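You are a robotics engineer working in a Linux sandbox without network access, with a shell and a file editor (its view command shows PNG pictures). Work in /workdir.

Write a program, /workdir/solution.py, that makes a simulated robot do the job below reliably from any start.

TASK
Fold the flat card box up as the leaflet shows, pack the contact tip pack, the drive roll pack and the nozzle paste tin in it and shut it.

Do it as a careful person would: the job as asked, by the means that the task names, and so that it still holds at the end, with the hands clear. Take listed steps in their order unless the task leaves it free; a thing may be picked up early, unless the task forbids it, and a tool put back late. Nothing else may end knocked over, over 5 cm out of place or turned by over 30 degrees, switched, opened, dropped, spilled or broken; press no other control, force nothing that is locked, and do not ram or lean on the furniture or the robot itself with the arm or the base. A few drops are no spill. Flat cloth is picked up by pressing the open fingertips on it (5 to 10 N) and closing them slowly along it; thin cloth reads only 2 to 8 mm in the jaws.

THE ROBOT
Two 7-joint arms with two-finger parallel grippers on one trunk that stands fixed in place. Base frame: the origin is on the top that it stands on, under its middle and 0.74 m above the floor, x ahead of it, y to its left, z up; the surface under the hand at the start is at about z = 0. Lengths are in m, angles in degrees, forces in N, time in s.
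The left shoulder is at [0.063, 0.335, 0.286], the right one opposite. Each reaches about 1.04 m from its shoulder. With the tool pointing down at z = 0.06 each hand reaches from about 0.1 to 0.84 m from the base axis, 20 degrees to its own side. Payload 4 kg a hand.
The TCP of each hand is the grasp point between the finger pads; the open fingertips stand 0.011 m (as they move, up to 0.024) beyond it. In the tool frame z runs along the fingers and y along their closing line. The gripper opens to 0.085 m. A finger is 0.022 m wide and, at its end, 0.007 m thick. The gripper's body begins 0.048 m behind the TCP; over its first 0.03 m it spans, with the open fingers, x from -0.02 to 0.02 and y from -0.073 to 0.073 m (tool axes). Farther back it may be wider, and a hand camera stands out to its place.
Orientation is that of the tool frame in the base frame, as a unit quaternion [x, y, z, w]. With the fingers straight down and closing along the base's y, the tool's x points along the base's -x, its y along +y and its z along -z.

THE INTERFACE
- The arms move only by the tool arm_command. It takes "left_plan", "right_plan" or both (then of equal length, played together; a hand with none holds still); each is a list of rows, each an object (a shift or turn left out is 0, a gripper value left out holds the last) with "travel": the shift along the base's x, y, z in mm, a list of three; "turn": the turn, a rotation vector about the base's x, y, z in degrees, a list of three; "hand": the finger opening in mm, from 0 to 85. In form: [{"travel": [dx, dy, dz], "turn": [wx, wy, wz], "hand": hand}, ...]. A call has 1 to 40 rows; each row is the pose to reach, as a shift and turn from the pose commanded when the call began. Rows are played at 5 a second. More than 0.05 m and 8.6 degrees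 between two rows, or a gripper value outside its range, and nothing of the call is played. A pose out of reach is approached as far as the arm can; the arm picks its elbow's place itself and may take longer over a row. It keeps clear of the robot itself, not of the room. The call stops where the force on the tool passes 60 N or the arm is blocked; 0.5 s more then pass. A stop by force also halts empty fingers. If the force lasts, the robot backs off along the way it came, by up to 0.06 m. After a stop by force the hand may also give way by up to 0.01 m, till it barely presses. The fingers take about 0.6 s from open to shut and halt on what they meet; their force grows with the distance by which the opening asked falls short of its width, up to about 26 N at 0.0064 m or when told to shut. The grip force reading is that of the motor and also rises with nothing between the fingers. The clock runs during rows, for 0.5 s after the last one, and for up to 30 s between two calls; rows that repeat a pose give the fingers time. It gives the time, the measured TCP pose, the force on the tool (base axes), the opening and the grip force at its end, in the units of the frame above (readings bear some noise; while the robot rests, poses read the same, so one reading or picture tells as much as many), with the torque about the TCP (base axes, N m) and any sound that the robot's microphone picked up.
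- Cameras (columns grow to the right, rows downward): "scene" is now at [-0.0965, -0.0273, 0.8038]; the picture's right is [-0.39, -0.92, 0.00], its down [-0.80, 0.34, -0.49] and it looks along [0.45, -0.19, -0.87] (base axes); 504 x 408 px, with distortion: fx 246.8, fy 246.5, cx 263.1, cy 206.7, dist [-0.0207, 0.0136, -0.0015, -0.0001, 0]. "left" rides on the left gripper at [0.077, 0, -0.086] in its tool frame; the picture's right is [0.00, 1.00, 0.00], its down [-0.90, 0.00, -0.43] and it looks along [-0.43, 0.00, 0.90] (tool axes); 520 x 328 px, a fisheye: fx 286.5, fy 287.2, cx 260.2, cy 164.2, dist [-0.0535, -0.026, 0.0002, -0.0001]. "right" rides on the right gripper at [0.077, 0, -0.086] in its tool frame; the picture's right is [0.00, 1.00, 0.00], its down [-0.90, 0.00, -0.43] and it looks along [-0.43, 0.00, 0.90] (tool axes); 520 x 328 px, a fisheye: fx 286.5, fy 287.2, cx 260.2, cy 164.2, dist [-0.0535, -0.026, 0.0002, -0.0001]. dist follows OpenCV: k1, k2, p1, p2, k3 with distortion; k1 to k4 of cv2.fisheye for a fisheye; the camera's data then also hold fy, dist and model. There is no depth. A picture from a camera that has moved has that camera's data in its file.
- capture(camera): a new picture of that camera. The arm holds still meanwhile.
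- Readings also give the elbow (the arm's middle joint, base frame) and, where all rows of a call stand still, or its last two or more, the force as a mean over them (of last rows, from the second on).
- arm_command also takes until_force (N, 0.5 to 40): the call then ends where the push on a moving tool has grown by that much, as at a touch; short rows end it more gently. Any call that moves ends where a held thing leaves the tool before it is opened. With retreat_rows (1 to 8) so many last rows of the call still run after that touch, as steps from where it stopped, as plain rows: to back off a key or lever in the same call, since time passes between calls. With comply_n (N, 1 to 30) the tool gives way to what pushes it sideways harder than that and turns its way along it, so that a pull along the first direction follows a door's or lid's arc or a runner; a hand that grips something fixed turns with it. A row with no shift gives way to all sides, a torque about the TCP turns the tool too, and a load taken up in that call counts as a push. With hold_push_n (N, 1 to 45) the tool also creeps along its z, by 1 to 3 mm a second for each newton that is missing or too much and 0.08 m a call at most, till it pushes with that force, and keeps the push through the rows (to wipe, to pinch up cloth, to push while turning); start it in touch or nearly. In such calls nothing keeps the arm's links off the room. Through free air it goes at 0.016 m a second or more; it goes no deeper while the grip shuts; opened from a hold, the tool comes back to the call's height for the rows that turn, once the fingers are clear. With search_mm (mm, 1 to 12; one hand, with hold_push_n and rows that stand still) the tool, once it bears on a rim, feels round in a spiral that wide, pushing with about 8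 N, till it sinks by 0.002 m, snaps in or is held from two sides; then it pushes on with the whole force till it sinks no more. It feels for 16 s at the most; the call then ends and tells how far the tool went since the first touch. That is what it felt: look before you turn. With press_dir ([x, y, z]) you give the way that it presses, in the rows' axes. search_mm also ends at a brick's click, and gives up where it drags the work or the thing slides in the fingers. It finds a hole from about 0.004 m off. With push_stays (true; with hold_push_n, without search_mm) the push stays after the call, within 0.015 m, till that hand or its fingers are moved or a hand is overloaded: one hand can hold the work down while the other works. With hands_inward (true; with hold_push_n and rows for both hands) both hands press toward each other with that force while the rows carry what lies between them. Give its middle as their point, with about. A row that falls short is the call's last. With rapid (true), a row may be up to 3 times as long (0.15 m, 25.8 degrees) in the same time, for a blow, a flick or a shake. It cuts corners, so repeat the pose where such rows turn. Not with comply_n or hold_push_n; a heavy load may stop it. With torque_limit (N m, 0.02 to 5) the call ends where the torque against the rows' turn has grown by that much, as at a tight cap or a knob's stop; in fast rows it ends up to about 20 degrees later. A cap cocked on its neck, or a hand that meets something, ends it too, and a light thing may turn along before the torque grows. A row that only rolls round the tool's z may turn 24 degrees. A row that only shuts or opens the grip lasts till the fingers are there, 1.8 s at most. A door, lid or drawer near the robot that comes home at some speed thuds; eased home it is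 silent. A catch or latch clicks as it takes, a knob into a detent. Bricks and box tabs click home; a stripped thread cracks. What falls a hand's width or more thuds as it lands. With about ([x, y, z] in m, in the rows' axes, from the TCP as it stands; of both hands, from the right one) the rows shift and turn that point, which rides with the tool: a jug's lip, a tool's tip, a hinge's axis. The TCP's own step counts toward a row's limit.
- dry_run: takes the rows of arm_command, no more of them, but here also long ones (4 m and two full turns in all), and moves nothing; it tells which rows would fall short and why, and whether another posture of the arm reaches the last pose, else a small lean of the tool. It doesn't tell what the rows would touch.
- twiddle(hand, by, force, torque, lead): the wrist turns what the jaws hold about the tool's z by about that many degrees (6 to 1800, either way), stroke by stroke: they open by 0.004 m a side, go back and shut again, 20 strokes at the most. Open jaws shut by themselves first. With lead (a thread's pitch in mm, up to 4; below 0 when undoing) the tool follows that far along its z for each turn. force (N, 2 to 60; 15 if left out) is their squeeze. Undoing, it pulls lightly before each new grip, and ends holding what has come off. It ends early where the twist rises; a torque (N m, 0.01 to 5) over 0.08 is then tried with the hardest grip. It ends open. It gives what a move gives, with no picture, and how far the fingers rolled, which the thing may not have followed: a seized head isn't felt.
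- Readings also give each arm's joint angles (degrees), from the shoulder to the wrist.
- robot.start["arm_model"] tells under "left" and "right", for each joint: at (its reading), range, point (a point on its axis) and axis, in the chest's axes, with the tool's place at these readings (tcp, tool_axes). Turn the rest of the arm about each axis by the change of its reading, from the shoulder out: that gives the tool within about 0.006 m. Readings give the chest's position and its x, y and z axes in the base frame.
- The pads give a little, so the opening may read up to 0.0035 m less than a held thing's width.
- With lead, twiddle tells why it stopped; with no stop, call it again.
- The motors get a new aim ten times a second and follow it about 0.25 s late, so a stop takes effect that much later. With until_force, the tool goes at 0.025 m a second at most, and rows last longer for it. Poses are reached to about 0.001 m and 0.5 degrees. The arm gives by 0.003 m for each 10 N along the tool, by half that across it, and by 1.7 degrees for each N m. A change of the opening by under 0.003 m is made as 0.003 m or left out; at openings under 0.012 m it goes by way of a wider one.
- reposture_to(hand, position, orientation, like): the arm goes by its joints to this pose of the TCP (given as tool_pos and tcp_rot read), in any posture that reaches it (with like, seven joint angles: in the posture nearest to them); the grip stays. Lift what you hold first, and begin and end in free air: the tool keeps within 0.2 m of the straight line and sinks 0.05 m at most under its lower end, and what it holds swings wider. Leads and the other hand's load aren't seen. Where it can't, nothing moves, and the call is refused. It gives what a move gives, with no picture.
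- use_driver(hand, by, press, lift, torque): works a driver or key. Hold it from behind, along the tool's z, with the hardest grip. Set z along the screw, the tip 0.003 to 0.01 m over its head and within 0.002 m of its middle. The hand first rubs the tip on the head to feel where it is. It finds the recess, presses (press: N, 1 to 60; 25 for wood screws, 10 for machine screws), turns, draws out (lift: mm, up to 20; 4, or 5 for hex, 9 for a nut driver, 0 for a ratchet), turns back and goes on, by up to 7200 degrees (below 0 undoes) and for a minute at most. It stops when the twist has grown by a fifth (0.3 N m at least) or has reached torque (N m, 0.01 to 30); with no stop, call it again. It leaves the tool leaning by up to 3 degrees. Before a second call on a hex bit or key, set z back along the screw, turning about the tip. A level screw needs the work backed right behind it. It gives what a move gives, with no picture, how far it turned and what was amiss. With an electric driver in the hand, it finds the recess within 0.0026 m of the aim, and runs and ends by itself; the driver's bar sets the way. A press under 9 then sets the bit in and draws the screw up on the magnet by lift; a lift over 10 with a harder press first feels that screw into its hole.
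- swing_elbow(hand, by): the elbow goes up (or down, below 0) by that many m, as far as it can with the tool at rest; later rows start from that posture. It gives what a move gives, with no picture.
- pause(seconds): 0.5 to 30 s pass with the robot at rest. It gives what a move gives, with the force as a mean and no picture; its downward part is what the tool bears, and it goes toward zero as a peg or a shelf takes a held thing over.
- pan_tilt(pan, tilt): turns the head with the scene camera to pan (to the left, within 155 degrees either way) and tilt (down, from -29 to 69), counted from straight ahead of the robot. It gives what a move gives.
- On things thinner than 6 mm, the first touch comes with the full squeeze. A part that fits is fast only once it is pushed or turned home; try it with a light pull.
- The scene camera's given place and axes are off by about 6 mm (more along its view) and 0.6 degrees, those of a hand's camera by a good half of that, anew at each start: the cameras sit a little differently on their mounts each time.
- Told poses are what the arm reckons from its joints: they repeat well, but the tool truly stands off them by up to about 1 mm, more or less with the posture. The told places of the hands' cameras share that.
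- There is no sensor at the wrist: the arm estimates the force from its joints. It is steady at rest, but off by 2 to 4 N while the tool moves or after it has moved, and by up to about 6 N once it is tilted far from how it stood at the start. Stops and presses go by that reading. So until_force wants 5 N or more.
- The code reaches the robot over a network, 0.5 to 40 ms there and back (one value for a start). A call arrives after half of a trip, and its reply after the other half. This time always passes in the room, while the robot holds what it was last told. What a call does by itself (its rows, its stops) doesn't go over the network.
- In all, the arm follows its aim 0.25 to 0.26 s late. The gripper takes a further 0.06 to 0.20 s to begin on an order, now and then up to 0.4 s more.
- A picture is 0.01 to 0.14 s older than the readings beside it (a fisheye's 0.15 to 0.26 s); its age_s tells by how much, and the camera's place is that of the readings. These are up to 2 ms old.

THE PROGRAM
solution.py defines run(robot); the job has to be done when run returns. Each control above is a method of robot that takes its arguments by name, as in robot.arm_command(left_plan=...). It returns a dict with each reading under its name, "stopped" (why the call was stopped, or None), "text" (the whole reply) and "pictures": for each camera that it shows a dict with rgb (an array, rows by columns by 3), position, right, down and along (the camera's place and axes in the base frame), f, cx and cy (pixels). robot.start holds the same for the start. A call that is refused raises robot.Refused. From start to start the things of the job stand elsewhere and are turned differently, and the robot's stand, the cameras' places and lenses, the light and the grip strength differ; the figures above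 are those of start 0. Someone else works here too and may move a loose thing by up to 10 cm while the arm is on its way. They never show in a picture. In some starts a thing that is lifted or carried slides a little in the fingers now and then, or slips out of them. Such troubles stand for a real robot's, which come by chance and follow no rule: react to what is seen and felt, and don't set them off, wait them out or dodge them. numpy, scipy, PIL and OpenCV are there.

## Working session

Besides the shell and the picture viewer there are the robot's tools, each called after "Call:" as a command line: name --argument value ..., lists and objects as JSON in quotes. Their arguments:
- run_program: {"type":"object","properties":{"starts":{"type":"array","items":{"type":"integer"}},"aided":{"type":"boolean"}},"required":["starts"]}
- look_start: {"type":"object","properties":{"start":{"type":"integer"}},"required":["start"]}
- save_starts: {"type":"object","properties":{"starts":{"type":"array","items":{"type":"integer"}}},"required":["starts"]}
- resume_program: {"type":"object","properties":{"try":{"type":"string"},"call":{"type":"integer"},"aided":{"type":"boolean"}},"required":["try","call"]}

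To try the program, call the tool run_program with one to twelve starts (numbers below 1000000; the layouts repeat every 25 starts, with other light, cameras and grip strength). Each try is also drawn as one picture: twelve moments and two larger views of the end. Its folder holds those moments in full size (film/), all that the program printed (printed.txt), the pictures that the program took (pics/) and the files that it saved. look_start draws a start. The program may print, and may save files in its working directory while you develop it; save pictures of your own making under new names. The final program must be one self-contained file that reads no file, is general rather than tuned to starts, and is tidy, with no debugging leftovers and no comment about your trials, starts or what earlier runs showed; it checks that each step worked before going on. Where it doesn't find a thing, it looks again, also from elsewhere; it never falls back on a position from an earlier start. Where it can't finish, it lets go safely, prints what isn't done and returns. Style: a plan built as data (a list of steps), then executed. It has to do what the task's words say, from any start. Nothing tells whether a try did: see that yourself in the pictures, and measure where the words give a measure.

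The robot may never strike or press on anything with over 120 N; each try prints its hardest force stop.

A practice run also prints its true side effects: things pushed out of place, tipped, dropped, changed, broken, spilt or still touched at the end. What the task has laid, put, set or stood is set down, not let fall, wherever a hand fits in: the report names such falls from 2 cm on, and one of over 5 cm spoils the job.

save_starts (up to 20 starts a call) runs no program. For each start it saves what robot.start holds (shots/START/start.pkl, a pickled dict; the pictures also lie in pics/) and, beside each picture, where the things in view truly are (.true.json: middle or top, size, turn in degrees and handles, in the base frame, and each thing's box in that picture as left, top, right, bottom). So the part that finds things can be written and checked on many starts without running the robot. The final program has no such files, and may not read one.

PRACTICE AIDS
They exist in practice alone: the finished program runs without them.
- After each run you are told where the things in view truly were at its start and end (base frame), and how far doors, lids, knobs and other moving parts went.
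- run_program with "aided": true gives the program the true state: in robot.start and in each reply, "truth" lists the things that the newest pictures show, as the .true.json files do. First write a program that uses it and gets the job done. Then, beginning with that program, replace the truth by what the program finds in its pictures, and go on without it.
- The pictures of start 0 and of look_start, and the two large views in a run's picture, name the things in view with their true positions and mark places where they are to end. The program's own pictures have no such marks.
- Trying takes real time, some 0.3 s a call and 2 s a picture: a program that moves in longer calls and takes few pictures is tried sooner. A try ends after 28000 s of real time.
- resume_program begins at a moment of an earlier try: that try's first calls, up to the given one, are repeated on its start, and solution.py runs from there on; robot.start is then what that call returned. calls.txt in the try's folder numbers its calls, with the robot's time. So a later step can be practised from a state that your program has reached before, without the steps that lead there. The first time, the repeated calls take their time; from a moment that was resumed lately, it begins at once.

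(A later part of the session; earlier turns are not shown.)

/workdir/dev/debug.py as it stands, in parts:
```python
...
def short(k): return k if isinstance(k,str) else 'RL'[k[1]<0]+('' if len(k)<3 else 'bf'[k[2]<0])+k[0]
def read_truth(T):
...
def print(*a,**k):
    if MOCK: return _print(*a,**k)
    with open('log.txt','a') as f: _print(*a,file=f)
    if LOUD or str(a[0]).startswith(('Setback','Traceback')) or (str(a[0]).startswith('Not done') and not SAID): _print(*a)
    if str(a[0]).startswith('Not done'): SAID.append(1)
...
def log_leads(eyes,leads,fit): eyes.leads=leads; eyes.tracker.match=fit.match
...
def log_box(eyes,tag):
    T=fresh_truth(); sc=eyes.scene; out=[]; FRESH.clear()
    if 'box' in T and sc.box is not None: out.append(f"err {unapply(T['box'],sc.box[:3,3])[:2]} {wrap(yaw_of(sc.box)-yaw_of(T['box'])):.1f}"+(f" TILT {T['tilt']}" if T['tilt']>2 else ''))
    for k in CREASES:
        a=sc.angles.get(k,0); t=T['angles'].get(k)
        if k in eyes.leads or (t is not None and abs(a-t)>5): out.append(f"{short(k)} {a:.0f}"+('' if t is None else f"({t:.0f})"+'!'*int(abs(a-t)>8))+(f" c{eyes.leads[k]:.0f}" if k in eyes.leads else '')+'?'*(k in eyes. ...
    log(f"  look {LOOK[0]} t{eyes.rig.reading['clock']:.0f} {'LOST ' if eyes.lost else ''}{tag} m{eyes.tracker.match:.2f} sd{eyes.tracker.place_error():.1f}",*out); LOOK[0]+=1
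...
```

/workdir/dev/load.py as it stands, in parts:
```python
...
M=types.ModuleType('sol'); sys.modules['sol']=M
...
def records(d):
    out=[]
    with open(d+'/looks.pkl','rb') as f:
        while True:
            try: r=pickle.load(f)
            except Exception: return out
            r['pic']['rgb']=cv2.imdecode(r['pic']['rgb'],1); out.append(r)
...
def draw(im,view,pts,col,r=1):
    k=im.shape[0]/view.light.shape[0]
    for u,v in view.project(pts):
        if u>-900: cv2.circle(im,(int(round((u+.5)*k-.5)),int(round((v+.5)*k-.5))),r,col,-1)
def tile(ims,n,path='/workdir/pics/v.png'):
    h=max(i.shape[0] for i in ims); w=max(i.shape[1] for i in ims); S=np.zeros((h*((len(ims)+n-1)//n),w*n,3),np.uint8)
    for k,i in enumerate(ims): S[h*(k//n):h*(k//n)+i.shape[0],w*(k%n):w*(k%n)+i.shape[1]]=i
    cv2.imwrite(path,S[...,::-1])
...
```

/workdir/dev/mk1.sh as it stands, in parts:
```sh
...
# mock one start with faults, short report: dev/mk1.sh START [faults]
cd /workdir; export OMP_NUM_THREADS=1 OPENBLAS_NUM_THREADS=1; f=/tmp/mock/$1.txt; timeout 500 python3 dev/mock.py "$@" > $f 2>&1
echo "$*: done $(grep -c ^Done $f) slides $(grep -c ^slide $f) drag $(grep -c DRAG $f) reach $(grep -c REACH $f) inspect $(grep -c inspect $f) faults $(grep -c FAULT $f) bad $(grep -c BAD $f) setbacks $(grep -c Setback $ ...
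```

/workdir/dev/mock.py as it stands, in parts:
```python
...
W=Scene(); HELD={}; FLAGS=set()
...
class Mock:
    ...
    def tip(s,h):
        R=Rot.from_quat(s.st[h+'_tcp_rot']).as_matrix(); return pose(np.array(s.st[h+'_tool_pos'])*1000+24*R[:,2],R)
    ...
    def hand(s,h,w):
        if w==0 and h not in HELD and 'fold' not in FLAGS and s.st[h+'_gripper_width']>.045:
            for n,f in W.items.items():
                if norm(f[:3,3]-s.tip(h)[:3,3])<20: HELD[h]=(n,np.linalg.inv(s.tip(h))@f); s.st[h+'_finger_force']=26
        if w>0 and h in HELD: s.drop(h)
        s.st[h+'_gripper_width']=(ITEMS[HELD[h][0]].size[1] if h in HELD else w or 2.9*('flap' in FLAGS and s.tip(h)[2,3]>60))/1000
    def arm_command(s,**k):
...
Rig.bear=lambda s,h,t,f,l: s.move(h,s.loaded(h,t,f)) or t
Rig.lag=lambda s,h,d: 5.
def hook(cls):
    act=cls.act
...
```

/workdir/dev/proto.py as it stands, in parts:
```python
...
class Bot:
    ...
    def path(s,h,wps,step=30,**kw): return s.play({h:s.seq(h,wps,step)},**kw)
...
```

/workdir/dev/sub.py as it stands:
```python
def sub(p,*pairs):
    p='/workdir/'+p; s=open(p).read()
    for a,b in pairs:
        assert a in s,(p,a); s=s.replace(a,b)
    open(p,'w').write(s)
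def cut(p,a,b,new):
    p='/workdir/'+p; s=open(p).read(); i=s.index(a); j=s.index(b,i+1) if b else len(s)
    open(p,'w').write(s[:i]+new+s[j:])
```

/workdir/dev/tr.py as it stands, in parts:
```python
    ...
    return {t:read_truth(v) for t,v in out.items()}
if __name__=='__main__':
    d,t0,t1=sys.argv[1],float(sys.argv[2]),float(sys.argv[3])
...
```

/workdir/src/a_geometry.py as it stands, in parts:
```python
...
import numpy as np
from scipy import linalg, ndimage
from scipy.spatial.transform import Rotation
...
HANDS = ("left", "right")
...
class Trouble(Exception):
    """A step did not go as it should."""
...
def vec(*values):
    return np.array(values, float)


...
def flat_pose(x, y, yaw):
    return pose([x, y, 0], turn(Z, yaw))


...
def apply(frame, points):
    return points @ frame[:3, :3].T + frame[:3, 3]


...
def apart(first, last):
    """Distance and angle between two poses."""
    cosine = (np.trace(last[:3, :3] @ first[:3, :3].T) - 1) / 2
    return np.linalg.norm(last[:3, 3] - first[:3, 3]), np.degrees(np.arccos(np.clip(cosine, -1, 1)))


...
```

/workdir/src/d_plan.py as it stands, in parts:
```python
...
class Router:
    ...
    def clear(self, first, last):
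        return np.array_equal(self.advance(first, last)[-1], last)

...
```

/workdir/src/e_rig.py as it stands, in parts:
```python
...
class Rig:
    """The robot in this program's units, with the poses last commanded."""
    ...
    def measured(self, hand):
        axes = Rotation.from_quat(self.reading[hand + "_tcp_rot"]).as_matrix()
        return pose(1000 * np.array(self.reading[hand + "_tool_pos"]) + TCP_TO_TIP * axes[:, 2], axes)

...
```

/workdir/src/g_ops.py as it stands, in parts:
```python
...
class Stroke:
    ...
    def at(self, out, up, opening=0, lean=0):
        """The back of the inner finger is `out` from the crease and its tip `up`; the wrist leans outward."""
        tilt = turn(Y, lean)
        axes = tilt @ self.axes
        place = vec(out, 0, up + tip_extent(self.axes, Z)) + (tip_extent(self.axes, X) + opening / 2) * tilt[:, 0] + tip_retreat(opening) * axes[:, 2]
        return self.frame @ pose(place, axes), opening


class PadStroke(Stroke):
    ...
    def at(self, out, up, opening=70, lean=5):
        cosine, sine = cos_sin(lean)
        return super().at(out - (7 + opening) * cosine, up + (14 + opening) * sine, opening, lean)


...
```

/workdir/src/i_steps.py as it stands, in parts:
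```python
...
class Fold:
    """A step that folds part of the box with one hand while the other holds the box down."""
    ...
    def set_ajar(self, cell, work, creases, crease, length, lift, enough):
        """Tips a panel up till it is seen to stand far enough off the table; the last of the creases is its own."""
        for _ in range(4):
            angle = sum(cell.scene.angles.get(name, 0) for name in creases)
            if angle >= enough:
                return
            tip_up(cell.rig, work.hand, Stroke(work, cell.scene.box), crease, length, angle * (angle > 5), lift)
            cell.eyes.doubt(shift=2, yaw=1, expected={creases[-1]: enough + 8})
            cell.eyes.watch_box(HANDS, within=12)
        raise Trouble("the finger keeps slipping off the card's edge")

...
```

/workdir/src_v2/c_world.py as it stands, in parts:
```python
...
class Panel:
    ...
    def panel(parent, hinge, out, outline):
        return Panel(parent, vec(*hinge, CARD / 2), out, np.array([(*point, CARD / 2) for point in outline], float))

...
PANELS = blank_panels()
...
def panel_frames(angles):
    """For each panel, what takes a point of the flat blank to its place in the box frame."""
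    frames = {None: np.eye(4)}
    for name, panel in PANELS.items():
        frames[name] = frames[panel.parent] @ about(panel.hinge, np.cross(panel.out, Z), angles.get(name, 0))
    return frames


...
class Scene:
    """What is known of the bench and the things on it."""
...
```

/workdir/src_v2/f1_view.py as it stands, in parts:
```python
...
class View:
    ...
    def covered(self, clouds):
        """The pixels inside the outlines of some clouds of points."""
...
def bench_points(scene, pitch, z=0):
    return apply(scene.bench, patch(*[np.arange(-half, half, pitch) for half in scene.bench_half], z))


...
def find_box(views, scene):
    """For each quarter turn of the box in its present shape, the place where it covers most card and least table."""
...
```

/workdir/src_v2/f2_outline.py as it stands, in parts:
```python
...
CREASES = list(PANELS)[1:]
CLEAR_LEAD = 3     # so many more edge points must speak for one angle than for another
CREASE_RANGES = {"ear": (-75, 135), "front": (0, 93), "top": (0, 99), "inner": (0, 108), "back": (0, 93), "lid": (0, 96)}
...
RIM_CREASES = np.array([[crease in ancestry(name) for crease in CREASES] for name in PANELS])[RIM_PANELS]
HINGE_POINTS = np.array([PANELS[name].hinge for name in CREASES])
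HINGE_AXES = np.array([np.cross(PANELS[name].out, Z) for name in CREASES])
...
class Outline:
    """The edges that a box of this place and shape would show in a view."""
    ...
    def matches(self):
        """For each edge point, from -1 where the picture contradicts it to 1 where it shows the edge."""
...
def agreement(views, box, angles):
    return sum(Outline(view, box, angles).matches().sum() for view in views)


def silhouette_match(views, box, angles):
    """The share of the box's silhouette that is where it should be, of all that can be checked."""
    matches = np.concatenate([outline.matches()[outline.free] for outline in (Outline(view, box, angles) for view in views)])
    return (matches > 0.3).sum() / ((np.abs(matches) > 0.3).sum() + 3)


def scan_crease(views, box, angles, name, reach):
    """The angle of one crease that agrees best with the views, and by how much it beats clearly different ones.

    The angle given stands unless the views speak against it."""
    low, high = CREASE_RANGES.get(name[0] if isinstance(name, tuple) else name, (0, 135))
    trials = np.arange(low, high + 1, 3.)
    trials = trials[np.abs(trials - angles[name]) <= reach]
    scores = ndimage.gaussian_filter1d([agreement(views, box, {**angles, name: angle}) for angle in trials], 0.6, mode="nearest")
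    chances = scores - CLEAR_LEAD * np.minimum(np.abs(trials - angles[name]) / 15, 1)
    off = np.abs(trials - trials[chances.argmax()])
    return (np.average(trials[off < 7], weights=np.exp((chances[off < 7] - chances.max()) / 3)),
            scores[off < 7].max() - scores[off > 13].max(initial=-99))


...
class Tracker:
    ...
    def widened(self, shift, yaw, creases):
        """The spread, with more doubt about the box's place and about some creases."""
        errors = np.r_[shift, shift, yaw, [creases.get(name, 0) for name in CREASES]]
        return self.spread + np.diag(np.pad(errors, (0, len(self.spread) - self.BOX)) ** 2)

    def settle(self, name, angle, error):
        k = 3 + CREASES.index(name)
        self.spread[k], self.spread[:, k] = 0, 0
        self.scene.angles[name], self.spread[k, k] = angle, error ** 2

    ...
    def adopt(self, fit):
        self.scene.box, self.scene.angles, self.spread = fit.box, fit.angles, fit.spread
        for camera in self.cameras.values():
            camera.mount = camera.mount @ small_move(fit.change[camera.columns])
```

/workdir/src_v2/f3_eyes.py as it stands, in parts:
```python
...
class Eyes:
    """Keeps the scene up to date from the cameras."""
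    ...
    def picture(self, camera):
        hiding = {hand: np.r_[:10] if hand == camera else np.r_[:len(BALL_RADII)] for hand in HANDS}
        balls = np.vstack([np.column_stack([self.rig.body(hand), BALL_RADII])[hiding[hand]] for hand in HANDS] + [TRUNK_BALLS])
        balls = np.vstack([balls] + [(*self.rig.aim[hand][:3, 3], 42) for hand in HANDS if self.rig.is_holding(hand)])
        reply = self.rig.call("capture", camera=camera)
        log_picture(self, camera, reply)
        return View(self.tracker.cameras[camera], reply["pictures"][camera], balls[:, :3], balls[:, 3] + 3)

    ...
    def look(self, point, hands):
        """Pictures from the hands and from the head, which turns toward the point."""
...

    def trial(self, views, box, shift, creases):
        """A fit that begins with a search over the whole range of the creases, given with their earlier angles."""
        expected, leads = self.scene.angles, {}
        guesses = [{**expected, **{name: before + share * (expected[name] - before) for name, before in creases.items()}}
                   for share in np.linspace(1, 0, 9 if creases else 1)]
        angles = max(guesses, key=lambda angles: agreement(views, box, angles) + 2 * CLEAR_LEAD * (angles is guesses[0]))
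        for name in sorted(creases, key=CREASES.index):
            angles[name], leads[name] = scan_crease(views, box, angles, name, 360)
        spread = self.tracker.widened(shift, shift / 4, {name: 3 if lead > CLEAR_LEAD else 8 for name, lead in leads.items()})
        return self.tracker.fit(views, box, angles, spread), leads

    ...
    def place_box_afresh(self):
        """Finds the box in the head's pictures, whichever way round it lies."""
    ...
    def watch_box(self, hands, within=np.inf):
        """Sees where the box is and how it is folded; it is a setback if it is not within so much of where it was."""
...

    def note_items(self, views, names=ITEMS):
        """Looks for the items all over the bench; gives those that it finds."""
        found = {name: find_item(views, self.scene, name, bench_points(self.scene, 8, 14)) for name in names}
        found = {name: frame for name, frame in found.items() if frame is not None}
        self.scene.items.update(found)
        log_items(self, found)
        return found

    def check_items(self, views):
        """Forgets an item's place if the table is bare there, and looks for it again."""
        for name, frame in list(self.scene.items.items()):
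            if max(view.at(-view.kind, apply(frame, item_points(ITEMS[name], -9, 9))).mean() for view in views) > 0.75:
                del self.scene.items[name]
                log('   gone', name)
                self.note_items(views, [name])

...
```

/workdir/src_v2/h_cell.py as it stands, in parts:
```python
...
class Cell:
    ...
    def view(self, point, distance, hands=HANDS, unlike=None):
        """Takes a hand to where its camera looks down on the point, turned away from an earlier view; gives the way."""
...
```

```bash
cd /workdir && python - <<'EOF'
import sys; sys.path.insert(0,'dev')
from sub import *
sub('src/i_steps.py',('''            angle = sum(cell.scene.angles.get(name, 0) for name in creases)
''','''            angles = {name: cell.scene.angles.get(name, 0) for name in creases}
            angle = sum(angles.values())
'''),('expected={creases[-1]: enough + 8})','expected={**angles, creases[-1]: enough + 8})'))
sub('dev/mock.py',("Rig.lag=lambda s,h,d: 5.\n","""def set_ajar(s,cell,work,creases,*a,old=Fold.set_ajar): W.crease=creases[-1]; old(s,cell,work,creases,*a)
Fold.set_ajar=set_ajar
def tip_up(*a,old=G['tip_up']): old(*a); W.angles[W.crease]=rng.uniform(0,15) if rng.random()<float(FAULTS.get('fold',0)) else 30+10*(W.crease=='inner')
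G['tip_up']=tip_up
"""),("2.9*('flap' in FLAGS and s.tip(h)[2,3]>60)","2.9*('flap' in FLAGS and s.tip(h)[2,3]>15)"))
EOF
cat src/f1_view.py; cat dev/allmock.sh dev/mk1.sh; dev/mk.sh; (dev/allmock.sh "0 1 6 13 14 17 20 24" > /tmp/mock_out.txt 2>&1 &)
```

```text
# ---------------------------------------------------------------- pictures

TABLE_WARMTH, CARD_WARMTH = -0.235, 0.43     # log of red over blue, against neutral grey
WARMTH_BINS = np.linspace(-1, 1, 201)


class Camera:
    """What has been learned about one camera: its colour cast and how it sits on its mount."""

    def __init__(self, columns):
        self.columns, self.mount, self.votes = columns, np.eye(4), np.zeros(len(WARMTH_BINS) - 1)

    def cast(self, warmths):
        """The warmth of neutral grey, told from where grey, table and card cluster in all pictures so far."""
        self.votes += np.histogram(warmths, WARMTH_BINS)[0]
        votes, casts = np.sqrt(ndimage.gaussian_filter1d(self.votes, 2)), np.arange(-0.16, 0.27, 0.005)
        fit = sum(np.interp(casts + known, WARMTH_BINS[1:] - 0.005, votes) for known in (TABLE_WARMTH, 0, CARD_WARMTH))
        return casts[fit.argmax()]


class View:
    """One picture, with what its pixels look like."""

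    def __init__(self, camera, picture, balls, radii):
        self.camera, self.lens, self.trim = camera, picture, np.eye(4)
        self.told = pose(1000 * np.array(picture["position"]), np.column_stack([picture[k] for k in ("right", "down", "along")]))
        self.rgb = np.asarray(picture["rgb"], np.float32)
        red, green, blue = np.moveaxis(np.log(cv2.GaussianBlur(self.rgb, (0, 0), 0.7) + 2), -1, 0)
        self.shade, self.light = green, np.exp(green) / np.percentile(np.exp(green), 85)
        cast = camera.cast((red - blue)[self.light > 0.4])
        self.warmth, self.green = red - blue - cast, green - (red + blue) / 2
        self.table = (np.abs(self.warmth + 0.3) < 0.15) & (np.abs(self.green) < 0.07) & (self.light > 0.25)
        self.card = (self.warmth > 0.24) & (self.warmth < 1.2) & (np.abs(self.green - 0.07) < 0.12) & (self.light > 0.1)
        self.hidden = self.covered(self.ball_rims(balls, radii))
        self.shown = 1 - self.hidden.astype(np.float32)
        self.kind = (self.card.astype(np.float32) - self.table) * self.shown

    @property
    def frame(self):
        return self.told @ self.camera.mount @ self.trim

    def project(self, points):
        """Pixels for points in the base frame; far off the picture for points that are out of view."""
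        x, y, z = np.moveaxis(unapply(self.frame, points), -1, 0)
        lens, k, off_axis = self.lens, self.lens["dist"], np.hypot(x, y) + 1e-9
        angle = np.arctan2(off_axis, z)
        if lens["model"] == "fisheye":
            square = angle * angle
            scale = angle * (1 + square * (k[0] + square * (k[1] + square * (k[2] + square * k[3])))) / off_axis
            u, v = x * scale, y * scale
        else:
            x, y = x / np.maximum(z, 1), y / np.maximum(z, 1)
            square = x * x + y * y
            scale = 1 + square * (k[0] + square * (k[1] + square * k[4]))
            u = x * scale + 2 * k[2] * x * y + k[3] * (square + 2 * x * x)
            v = y * scale + 2 * k[3] * x * y + k[2] * (square + 2 * y * y)
        return np.stack([np.where(angle < 1.02, lens["cx"] + lens["f"] * u, -999), lens["cy"] + lens["fy"] * v], -1)

    @staticmethod
    def read(image, pixels, outside=0):
        return ndimage.map_coordinates(np.asarray(image, np.float32), [pixels[..., 1], pixels[..., 0]], order=1, cval=outside)

    def at(self, image, points, outside=0):
        return self.read(image, self.project(points), outside)

    def ball_rims(self, balls, radii):
        far = norm(balls - self.frame[:3, 3]) > radii + 25
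        balls, radii = balls[far], radii[far]
        sight = unit(balls - self.frame[:3, 3])
        across = unit(np.cross(sight, self.frame[:3, 0] + 0.01))
        cosine, sine = cos_sin(np.arange(0, 360, 20)[:, None, None])
        return np.swapaxes(balls + radii[:, None] * (cosine * across + sine * np.cross(sight, across)), 0, 1)

    def covered(self, clouds):
        """The pixels inside the outlines of some clouds of points."""
        mask = np.zeros(self.light.shape, np.uint8)
        for cloud in clouds:
            pixels = self.project(cloud)
            pixels = pixels[pixels[:, 0] > -999].round().astype(np.int32)
            if len(pixels) > 2:
                cv2.fillConvexPoly(mask, cv2.convexHull(pixels), 1)
        return mask > 0


def seek(views, evidence, points, weights, origin, reach, swing):
    """The frame near the origin where weighted points gather most evidence, and the mean that they gather there."""
    size = norm(points).max()
    step = max(min(max(reach) / 4, size / 10), max(reach) / 20)
    spin = min(np.degrees(step / size) * 1.7, 12)
    evidence = [np.asarray(image, np.float32) for image in evidence]
    xs, ys, yaws = [np.arange(-(limit // pitch), limit // pitch + 1) * pitch for limit, pitch in zip((*reach, swing), (step, step, spin))]
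    while True:
        frames = grid_frames(origin, xs, ys, yaws).reshape(-1, 4, 4)
        scores = np.concatenate([sum(view.at(image, placed(part, points)) for view, image in zip(views, evidence)) @ weights
                                 for part in np.array_split(frames, len(frames) // 2000 + 1)])
        origin = frames[scores.argmax()]
        if step < 1.2:
            return origin, scores.max() / np.abs(weights).sum()
        step, spin = step / 2, spin / 2
        xs = ys = np.arange(-3, 4) * step
        yaws = np.arange(-3, 4) * spin if swing else [0]


def patch(xs, ys, z=0):
    return np.stack(np.broadcast_arrays(np.asarray(xs, float)[:, None], ys, z), -1).reshape(-1, 3)


def bench_points(scene, pitch, z=0):
    return apply(scene.bench, patch(*[np.arange(-half, half, pitch) for half in scene.bench_half], z))


def find_bench(views):
    """The frame and half sizes of the blue top. Its back is the long side along which the dark wall stands."""
    steps = np.arange(-1300, 1300, 6)
    points = patch(steps, steps)
    votes = sum(view.at((2 * (view.table & (view.warmth < -0.17)) - 1) * ~view.hidden, points) for view in views)
    labels = ndimage.label(ndimage.binary_opening(votes.reshape(len(steps), -1) > 0.3, np.ones((7, 7))))[0].ravel()
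    points = points[(labels > 0) & (np.bincount(labels)[labels] > 700)]
    if not len(points):
        raise Trouble("the bench is not in sight")

    def extent(yaw):
        return np.percentile(unapply(flat_pose(0, 0, yaw), points)[:, :2], (0.3, 99.7), axis=0) + vec(-4, 4)[:, None]

    yaw = min(np.arange(0, 90, 0.5), key=lambda yaw: np.diff(extent(yaw), axis=0).prod())
    yaw += 90 * np.diff(extent(yaw), axis=0).argmax()
    low, high = extent(yaw)
    middle, half = flat_pose(0, 0, yaw) @ flat_pose(*(low + high) / 2, 0), (high - low) / 2
    beyond = patch(np.linspace(-half[0], half[0], 40), half[1] + vec(30, 60))
    return min((middle, middle @ flat_pose(0, 0, 180)), key=lambda frame: np.nanmedian(
        [view.at(view.light, apply(frame, beyond), np.nan) for view in views])), half


def leaflet_points(xs, shares):
    """Points of the leaflet's face, by how far up it they are."""
    return np.vstack([patch(xs, LEAFLET_FACE[0, 1:2] + share * (LEAFLET_FACE[2, 1] - LEAFLET_FACE[0, 1]), share * LEAFLET_FACE[2, 2])
                      for share in shares])


def find_leaflet(views, origin, reach, swing):
    """Fits the leaning board to the cream pixels, with bare table before it and beside it."""
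    evidence = []
    for view in views:
        cream = np.clip((cv2.GaussianBlur(view.warmth, (0, 0), 1) - 0.02) / 0.03, -0.3, 1) * np.where(view.card, 0.3, 1)
        evidence.append(np.where(view.table | (view.light < 0.45), -1, cream) * ~view.hidden)
    across = np.linspace(-204, 204, 9)
    inside = np.vstack([leaflet_points(across, (0.02, 0.25, 0.5, 0.75, 0.98)), patch(across[[0, -1]], vec(0, 85))])
    outside = np.vstack([leaflet_points((-217, 217), np.linspace(0, 1, 7)), patch(across, vec(-104))])
    return seek(views, evidence, np.vstack([inside, outside]), np.r_[np.ones(len(inside)), -np.ones(len(outside))], origin, reach, swing)[0]


def blind_pixels(view, scene):
    """Where the robot or the leaflet hides the bench."""
    corners = np.vstack([LEAFLET_FACE, LEAFLET_FACE[:2] * vec(1, -1, 1)]) * 1.03
    return view.hidden | view.covered([apply(scene.leaflet, np.vstack([np.linspace(a, b, 12) for a, b in product(corners, corners)]))])


def face_points(angles, spacing):
    """Points spread over the faces of all panels, in the box frame, and the panel that each is on."""
    frames, grid = panel_frames(angles), patch(np.arange(-6, 7) * spacing, np.arange(-186, 318, spacing), CARD / 2)
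    inside = (PANEL_PLANES[..., :3] @ grid.T - PANEL_PLANES[..., 3:]).max(1) < -0.5
    return np.vstack([apply(frames[name], grid[chosen]) for name, chosen in zip(PANELS, inside)])


def find_box(views, scene):
    """For each quarter turn of the box in its present shape, the place where it covers most card and least table."""
    evidence = [(view.card - 2.0 * view.table) * ~blind_pixels(view, scene) for view in views]
    spots, points = bench_points(scene, 12), face_points(scene.angles, 22)
    card = spots[np.any([view.at(image, spots) > 0.5 for view, image in zip(views, evidence)], 0)]
    if len(card) < 30:
        raise Trouble("the box is not in sight")
    middle = pose(points.mean(0) * vec(1, 1, 0))
    return [seek(views, evidence, unapply(middle, points), np.ones(len(points)), flat_pose(*np.median(card, 0)[:2], yaw), (130, 130), 45)[0]
            @ np.linalg.inv(middle) for yaw in range(0, 360, 90)]


def item_tint(view, name):
    """How strongly the pixels show the item's colour; they count as coloured from 1 on."""
    tint = ITEMS[name].tint
    return (tint[0] * view.warmth + tint[1] * view.green) / tint[2] * (view.light > 0.04)


def item_points(item, grow, z):
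    """Points round an item, so far outside its outline."""
    half = item.size[:2] / 2 + grow
    if item.round:
        return np.column_stack([*(half[:, None] * cos_sin(np.arange(0, 360, 20))), np.full(18, z)])
    shares = np.linspace(-1, 1, 5)
    return np.vstack([patch(half[0] * shares, half[1] * vec(-1, 1), z), patch(half[0] * vec(-1, 1), half[1] * shares[1:-1], z)])


def find_item(views, scene, name, spots):
    """The item's frame, if a patch of its colour and size shows near one of the spots."""
    item = ITEMS[name]
    blind = [blind_pixels(view, scene) for view in views]
    colours = [(item_tint(view, name) > 1) & ~mask for view, mask in zip(views, blind)]
    votes = sum(view.at(ndimage.uniform_filter(colour * 1.0, 5), spots) for view, colour in zip(views, colours))
    if votes.max() < 0.15:
        return None
    start = np.median(spots[(norm(spots - spots[votes.argmax()]) < 50) & (votes > 0.3 * votes.max())], 0)
    near = [k for k, view in enumerate(views) if view.at(~blind[k], start[None])[0] > 0.5]
    near = sorted(near, key=lambda k: norm(views[k].frame[:3, 3] - start))[:2]
    evidence = [ndimage.gaussian_filter(np.where((views[k].table | views[k].card) & ~colours[k], -1., 1), 1.2) * ~blind[k] for k in near]
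    inside = np.vstack([item_points(item, grow, z) for grow, z in ((-2, item.size[2]), (-9, item.size[2]), (-2, item.bright_from + 2))])
    outside = np.vstack([item_points(item, 3, z) for z in (item.bright_from, item.size[2])])
    frame, score = seek([views[k] for k in near], evidence, np.vstack([inside, outside]),
                        np.r_[np.ones(len(inside)), np.full(len(outside), -0.5)], pose(start * vec(1, 1, 0)), (28, 28), 90 * (not item.round))
    return frame if score > 0.2 * len(near) else None
#!/bin/bash
# dev/allmock.sh "STARTS" [faults]
S=${1:-$(seq 0 24)}; shift; echo $S | tr ' ' '\n' | xargs -P2 -I{} /workdir/dev/mk1.sh {} "$@"
#!/bin/bash
# mock one start with faults, short report: dev/mk1.sh START [faults]
cd /workdir; export OMP_NUM_THREADS=1 OPENBLAS_NUM_THREADS=1; f=/tmp/mock/$1.txt; timeout 500 python3 dev/mock.py "$@" > $f 2>&1
echo "$*: done $(grep -c ^Done $f) slides $(grep -c ^slide $f) drag $(grep -c DRAG $f) reach $(grep -c REACH $f) inspect $(grep -c inspect $f) faults $(grep -c FAULT $f) bad $(grep -c BAD $f) setbacks $(grep -c Setback $f) | $(grep -m1 'Not done' $f | cut -c10-) | $(grep -m1 Traceback $f) $(tail -1 $f | cut -c1-90)"
```

```bash
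cd /workdir && cat > dev/t_look.py <<'EOF'
# replay looks: dev/t_look.py DIR n [n..]   (n = look number; 5 head pictures = afresh)
import sys,copy
from load import *
class R0:
    def __init__(s,r): s.start=r
def setup(R,n):
    rs=[r for r in R if r['n']==n]; r=copy.deepcopy(rs[-1]); sc=Scene(); sc.__dict__.update(r['scene']); rig=Rig(R0(r['reading'])); e=Eyes(rig,sc); e.__dict__.update(r['eyes']); e.tracker.spread=r['spread']
    for k,c in r['cams'].items(): e.tracker.cameras[k].__dict__.update(c)
    views=[]; M.FRESH.clear()
    for q in rs:
        rig.reading=q['reading']; rig.aim={h:rig.measured(h) for h in HANDS}; rig.call=lambda *a,**k:dict(pictures={q['cam']:q['pic']},truth=q['truth']); views.append(e.picture(q['cam']))
    return e,views,rs
def replay(R,n):
    e,views,rs=setup(R,n); M.LOOK[0]=n; t=time.time()
    try:
        if len(rs)>=5: e.panorama=views[-5:]; e.place_box_afresh()
        else: e.look=lambda *a:views; e.check_items=lambda v:0; e.watch_box(HANDS)
    except Trouble as x: print('   TROUBLE',n,x,'best',round(e.tracker.match,2))
    return e,views,time.time()-t
if __name__=='__main__':
    R=records(sys.argv[1])
    for n in sys.argv[2:]: print('  cpu %.1f'%replay(R,int(n))[2])
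EOF
export OMP_NUM_THREADS=1; grep -c . /dev/null; for s in 6 7 10 13 14 17 24; do echo == $s; grep "LOST\|afresh" runs/070_start$s/log.txt | cut -c1-170 | head -5; done; python dev/t_look.py runs/070_start24 26;  python dev/t_look.py runs/070_start17 67
```

```text
0
== 6
  look 1 t15 afresh m0.97 sd6.5 err [6.5 5.6] 0.9
== 7
  look 1 t15 afresh m0.97 sd6.3 err [2.  0.9] 0.3
  look 26 t462 LOST 6 m0.56 sd5.3 err [-10.1 -77.4] -2.0 front 90(36)! c-590? top 82(41)! c-580? inner 98(85)! c-579? Rside 90(91) c-572 Rbear 94(92) c-544 Rfear 94(93) c
== 10
  look 1 t15 afresh m0.98 sd6.0 err [-8.8  2.9] -0.9
== 13
  look 1 t16 afresh m0.98 sd4.1 err [-2.8 -0.1] 0.2
== 14
  look 1 t15 afresh m0.98 sd6.0 err [-0.5 -2.4] 0.3
== 17
  look 1 t16 afresh m0.98 sd4.6 err [ 0.6 -0.6] -0.5
  look 67 t1043 LOST 6 m0.65 sd5.3 err [2.3 5.7] -1.0 back 89(67)! c23? lid 92(55)! c2? flap 87(69)! c11? Rwing 93(93) c3 Lwing 93(92) c2
== 24
  look 1 t15 afresh m0.98 sd5.7 err [-3.  -1.4] -0.4
  look 26 t440 LOST 6 m0.51 sd5.3 err [  0.6 -25.1] -1.6 front 90(56)! c15? top 82(7)! c5? inner 98(26)! c8? Rside 83(82) c14 Rbear 92(92) c4 Rfear 93(92) c-0 Lside 90(90
  look 26 t440 12 m0.98 sd0.9 err [-0.1 -1.4] -0.5 front 57(56) c8 top 22(7)! c2 inner 8(26)! c12
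  cpu 5.7
  look 67 t1043 LOST 6 m0.70 sd5.3 err [2.3 5.7] -1.0 back 89(67)! c22? lid 92(55)! c3? flap 87(69)! c9? Rwing 93(93) c0 Lwing 93(92) c4
   TROUBLE 67 the box is not where it was best 0.7
  cpu 7.3
```

```bash
cd /workdir && export OMP_NUM_THREADS=1; cat /tmp/mock_out.txt; python - <<'EOF'
import sys; sys.path.insert(0,'dev')
from t_look import *
R=records('runs/070_start17'); e,views,rs=setup(R,67); T=read_truth(sum([r['truth'] for r in rs],[]))
A={**e.scene.angles,**T['angles']}
print(T['tilt'],e.unseen,{short(k):round(v) for k,v in A.items()})
print('truth match',silhouette_match(views,T['box'],A),[silhouette_match([v],T['box'],A) for v in views])
t=time.time(); agreement(views,T['box'],A); print(time.time()-t)
for shift in (1.5,12):
    f,l=e.trial(views,e.scene.box,shift,e.unseen); print(shift,f.match,apart(f.box,T['box']),{short(k):round(f.angles[k]) for k in l},l)
ims=[]
for v in views:
    im=cv2.resize(v.rgb.astype(np.uint8),None,fx=1.5,fy=1.5); o=Outline(v,T['box'],A); m=o.matches()
    draw(im,v,o.points[m>.3],(0,255,0),2); draw(im,v,o.points[m<-.3],(255,0,0),2); ims.append(im)
tile(ims,2)
EOF
```

```text
0 {'back': np.float64(36.00215961325486), 'lid': np.float64(9.227848371372486), 'flap': np.float64(73.47047035029189)} {'front': 90, 'top': 81, 'inner': 98, 'back': 67, 'lid': 55, 'flap': 69, 'Rside': 90, 'Rbear': 94, 'Rfear': 90, 'Rwing': 93, 'Lside': 90, 'Lbear': 92, 'Lfear': 90, 'Lwing': 92}
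truth match 0.9790209790209791 [np.float64(0.926829268292683), np.float64(0.94), np.float64(0.9482758620689655)]
0.009228706359863281
1.5 0.5766423357664233 (np.float64(6.004973687108013), np.float64(0.03511210357816572)) {'back': 86, 'lid': 96, 'flap': 55} {'back': np.float32(21.535332), 'lid': np.float32(2.5612488), 'flap': np.float32(8.878792)}
12 0.643312101910828 (np.float64(5.529855375717733), np.float64(0.2095640584840505)) {'back': 78, 'lid': 105, 'flap': 41} {'back': np.float32(21.535332), 'lid': np.float32(2.5612488), 'flap': np.float32(8.878792)}
```

View /workdir/pics/v.png

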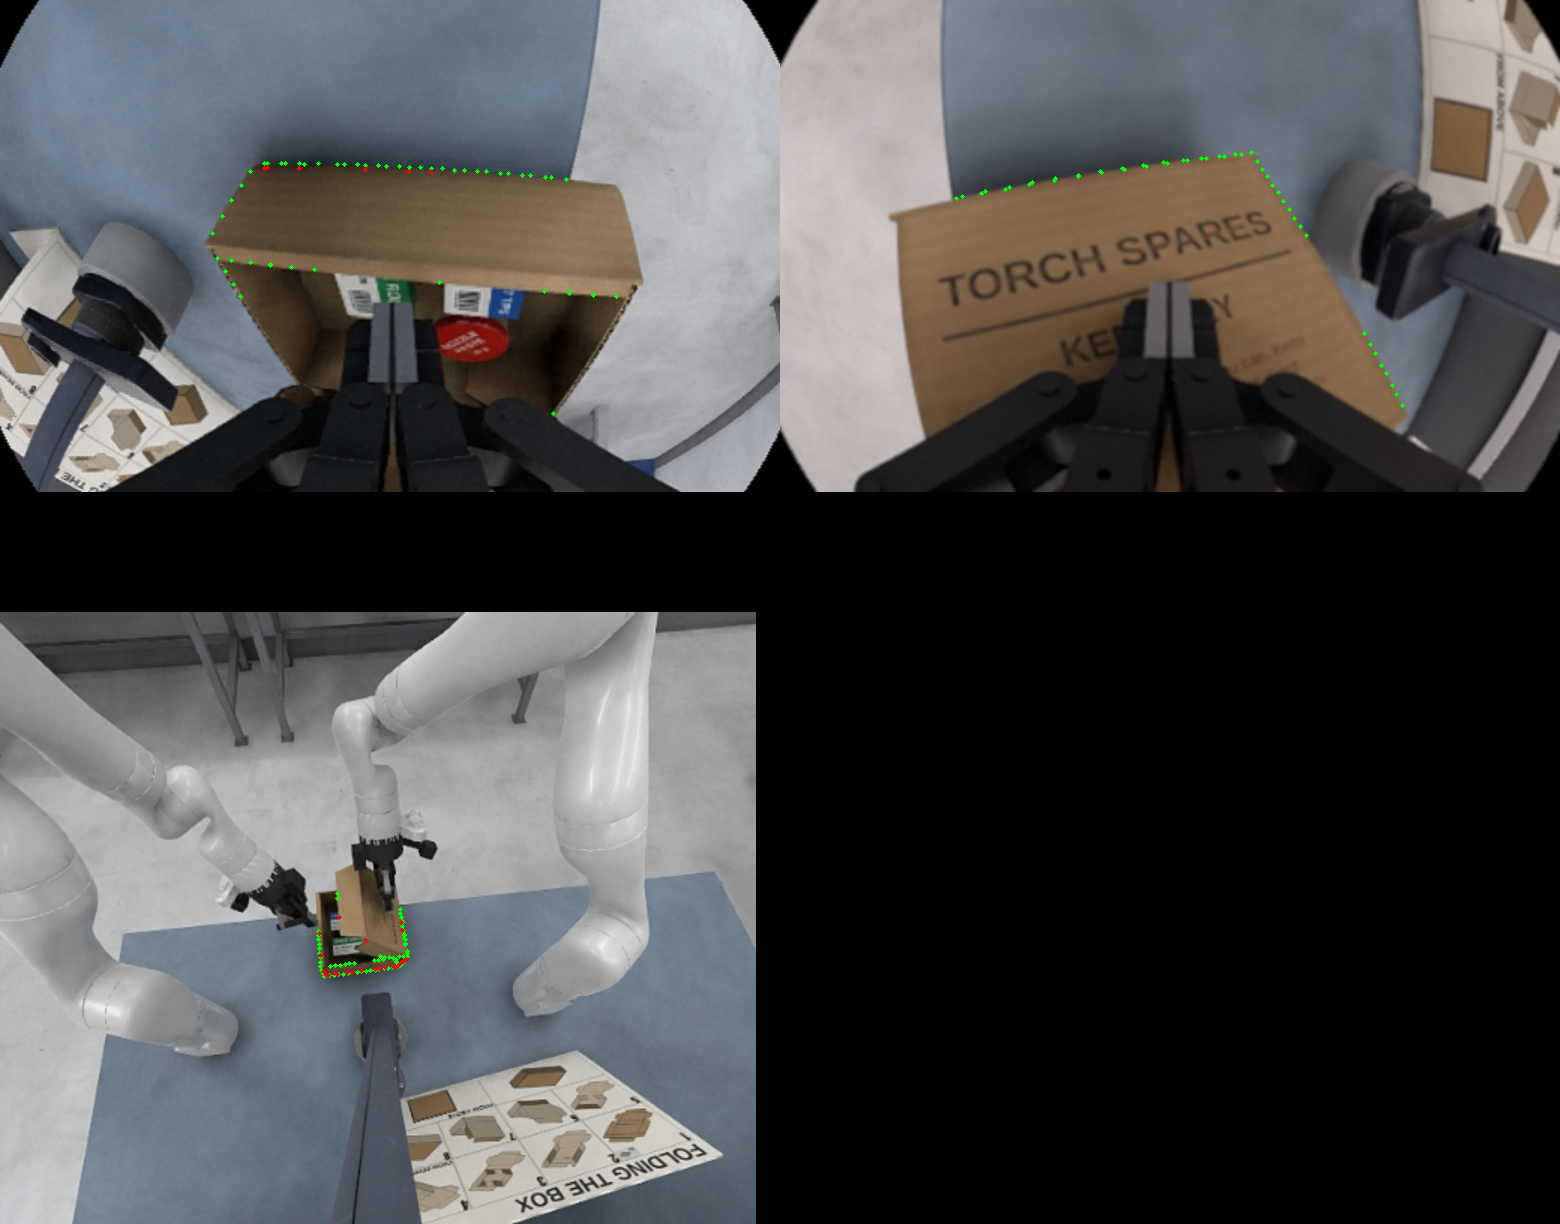

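```bash
cd /workdir && export OMP_NUM_THREADS=1; python - <<'EOF'
import sys; sys.path.insert(0,'dev')
from sub import *
sub('src/a_geometry.py',('from scipy import linalg, ndimage','from scipy import linalg, ndimage, optimize'))
O='src/f2_outline.py'
sub(O,('''def scan_crease(views''','''def crease_range(name):
    return CREASE_RANGES.get(name[0] if isinstance(name, tuple) else name, (0, 135))


def rough_fit(views, box, angles, creases):
    """The place nearby and the angles of these creases with which the box covers most card and least of anything else."""
    evidence = [(view.card * 1.0 - (view.table | ((np.abs(view.warmth) < 0.15) & (view.light > 0.3)))) * view.shown for view in views]

    def state(values):
        return box @ flat_pose(*values[:3]), {**angles, **dict(zip(creases, values[3:]))}

    def misfit(values):
        place, shape = state(values)
        rims = [apply(place @ frame, rim) for frame, rim in zip(list(panel_frames(shape).values())[1:], COARSE_RIMS)]
        return -sum(image[view.covered(rims)].sum() for view, image in zip(views, evidence))

    bounds = [(-40, 40), (-40, 40), (-12, 12), *map(crease_range, creases)]
    return state(optimize.differential_evolution(misfit, bounds, popsize=5, maxiter=30, tol=0, polish=False, seed=0).x)


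def scan_crease(views'''),
('''    low, high = CREASE_RANGES.get(name[0] if isinstance(name, tuple) else name, (0, 135))
''','''    low, high = crease_range(name)
'''),
('''HINGE_POINTS =''','''COARSE_RIMS = [np.linspace(panel.outline, np.roll(panel.outline, -1, 0), 5).reshape(-1, 3) for panel in PANELS.values()]
HINGE_POINTS ='''))
E='src/f3_eyes.py'
cut(E,'    def trial(','    def note_items(','''    def trial(self, views, box, expected, shift, creases):
        """A fit that begins with a search over the whole range of the creases, given with their earlier angles."""
        guesses = [{**expected, **{name: before + share * (expected[name] - before) for name, before in creases.items()}}
                   for share in np.linspace(1, 0, 9 if creases else 1)]
        angles, leads = max(guesses, key=lambda angles: agreement(views, box, angles) + 2 * CLEAR_LEAD * (angles is guesses[0])), {}
        for name in sorted(creases, key=CREASES.index):
            angles[name], leads[name] = scan_crease(views, box, angles, name, 360)
        spread = self.tracker.widened(shift, shift / 4, {name: 3 if lead > CLEAR_LEAD else 8 for name, lead in leads.items()})
        return self.tracker.fit(views, box, angles, spread), leads

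    def trials(self, views, boxes, shifts):
        """Rounds of fits from these places, which take ever less for granted."""
        expected = self.scene.angles
        doubtful = {**{name: expected[name] for name in self.loose}, **self.unseen}
        for shift, creases in [(shift, self.unseen) for shift in shifts] + [(6, doubtful)]:
            yield [self.trial(views, box, expected, shift, creases) for box in boxes]
        if self.unseen:
            rough = [rough_fit(views, box, expected, list(self.unseen)) for box in boxes]
            yield [self.trial(views, box, angles, 4, {name: angles[name] for name in doubtful}) for box, angles in rough]

    def locate(self, views, boxes, shifts):
        """Takes over the best fit of the box to the views; the box is lost if none matches them."""
        fits = []
        for trials in self.trials(views, boxes, shifts):
            fits += trials
            fit, leads = max(fits, key=lambda trial: trial[0].match - 0.003 * len(trial[1]))
            if fit.match > 0.88:
                break
        self.lost = fit.match < 0.8
        if not self.lost:
            self.tracker.adopt(fit)
            for name in leads:
                angle, lead = scan_crease(views, fit.box, fit.angles, name, 18)
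                self.tracker.settle(name, angle, 2 if lead > CLEAR_LEAD else 8)
                if min(lead, leads[name] + 2) > CLEAR_LEAD:
                    self.unseen.pop(name, None)
        log_leads(self, leads, fit)
        log_box(self, f'{len(boxes)}x{len(fits)//len(boxes)}')

    def place_box_afresh(self):
        """Finds the box in the head's pictures, whichever way round it lies."""
        views = sorted(self.panorama, key=lambda view: -view.at(view.card, bench_points(self.scene, 20)).sum())[:2]
        self.locate(views, find_box(views, self.scene), [12])
        self.handled = True
        if self.lost:
            raise Trouble("the box does not look as it should")

    def watch_box(self, hands, within=np.inf):
        """Sees where the box is and how it is folded; it is a setback if it is not within so much of where it was."""
        before = self.scene.box
        views, self.handled = self.look(apply(before, 60 * Y), hands), False
        self.locate(views, [before], [1.5, 12])
        if self.lost or apart(before, self.scene.box) @ vec(1, 2) > within:
            raise Trouble("the box is not where it was")
        self.check_items(views)
        return views

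''')
EOF
python dev/t_look.py runs/070_start24 26;  python dev/t_look.py runs/070_start17 67; python dev/t_look.py runs/070_start7 26;  python dev/t_look.py runs/070_start6 33 34 35;  python dev/t_look.py runs/070_start13 67 68 69; cat /tmp/mock_out.txt
```

```text
  look 26 t440 1x2 m0.98 sd0.9 err [-0.1 -1.4] -0.5 front 57(56) c8 top 22(7)! c2 inner 8(26)! c12
  cpu 4.5
  look 67 t1043 1x4 m0.98 sd1.0 err [0.4 0.1] 0.2 back 66(67) c92 lid 57(55) c38 flap 80(69)! c2? Rwing 95(93) c4 Lwing 93(92) c2
  cpu 19.0
  look 26 t462 1x4 m0.90 sd1.2 err [ 0.7 -0.3] -0.1 front 39(36) c-82? top 28(41)! c-64? inner 97(85)! c-60? Rside 93(91) c-51 Rbear 93(92) c-31 Rfear 93(93) c-31 Lside 118(91)! c-4 Lbear 42(92)! c4 Lfear 94(93) c-1
  cpu 30.6
  look 33 t558 1x4 m0.96 sd0.9 err [0.4 0.1] -0.3 front 38(34) c106 top 26(59)! c39 inner 60(29)! c18 Rside 90(90) c77 Rbear 91(92) c19 Rfear 90(92) c11 Lside 90(90) c56 Lbear 92(92) c15 Lfear 91(92) c7
  cpu 23.5
  look 34 t567 1x4 m0.98 sd0.9 err [0.4 0.7] -0.5 front 40(34) c94 top 9(59)! c68 inner 75(29)! c33 Rside 90(90) c13 Rbear 93(92) c9 Rfear 88(92) c10 Lside 90(90) c51 Lbear 95(92) c6 Lfear 85(92) c4
  cpu 29.9
  look 35 t576 1x3 m0.95 sd1.1 err [0.9 0.1] -0.4 front 33(34) c41 top 33(59)! c24 inner 58(29)! c17 Rside 91(90) c47 Rbear 92(92) c10 Rfear 90(92) c10 Lside 90(90) c103 Lbear 93(92) c12 Lfear 90(92) c6
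  cpu 14.0
  look 67 t1030 1x1 m0.94 sd1.1 err [1.  1.3] 0.1 back 66(64) c9 lid 54(56) c38 flap 81(69)! c1? Lbear 90(98)
  cpu 2.9
  look 68 t1039 1x3 m0.87 sd1.3 err [0.3 0.4] 0.2 back 5 c2 lid 51(24)! c4 flap 48(69)! c4 Rwing 90(92) c0 Lbear 90(98) Lwing 87(94) c1
  cpu 6.1
  look 69 t1058 1x1 m0.93 sd1.1 err [0.6 1.8] 0.2 back 69(66) c10 lid 53(56) c42 flap 87(69)! c1 Lbear 90(98) Lwing 87(94)
  cpu 3.4
1: done 16 slides 11 drag 1 reach 0 inspect 0 faults 0 bad 0 setbacks 0 |  |  mock ok 681 calls 851 s; cpu 82 inside 3
0: done 19 slides 9 drag 1 reach 0 inspect 1 faults 0 bad 0 setbacks 0 |  |  mock ok 691 calls 851 s; cpu 88 inside 3
6: done 16 slides 7 drag 0 reach 0 inspect 2 faults 0 bad 0 setbacks 2 |  |  mock ok 629 calls 795 s; cpu 90 inside 3
13: done 17 slides 12 drag 0 reach 0 inspect 0 faults 0 bad 0 setbacks 1 |  |  mock ok 709 calls 868 s; cpu 110 inside 3
```

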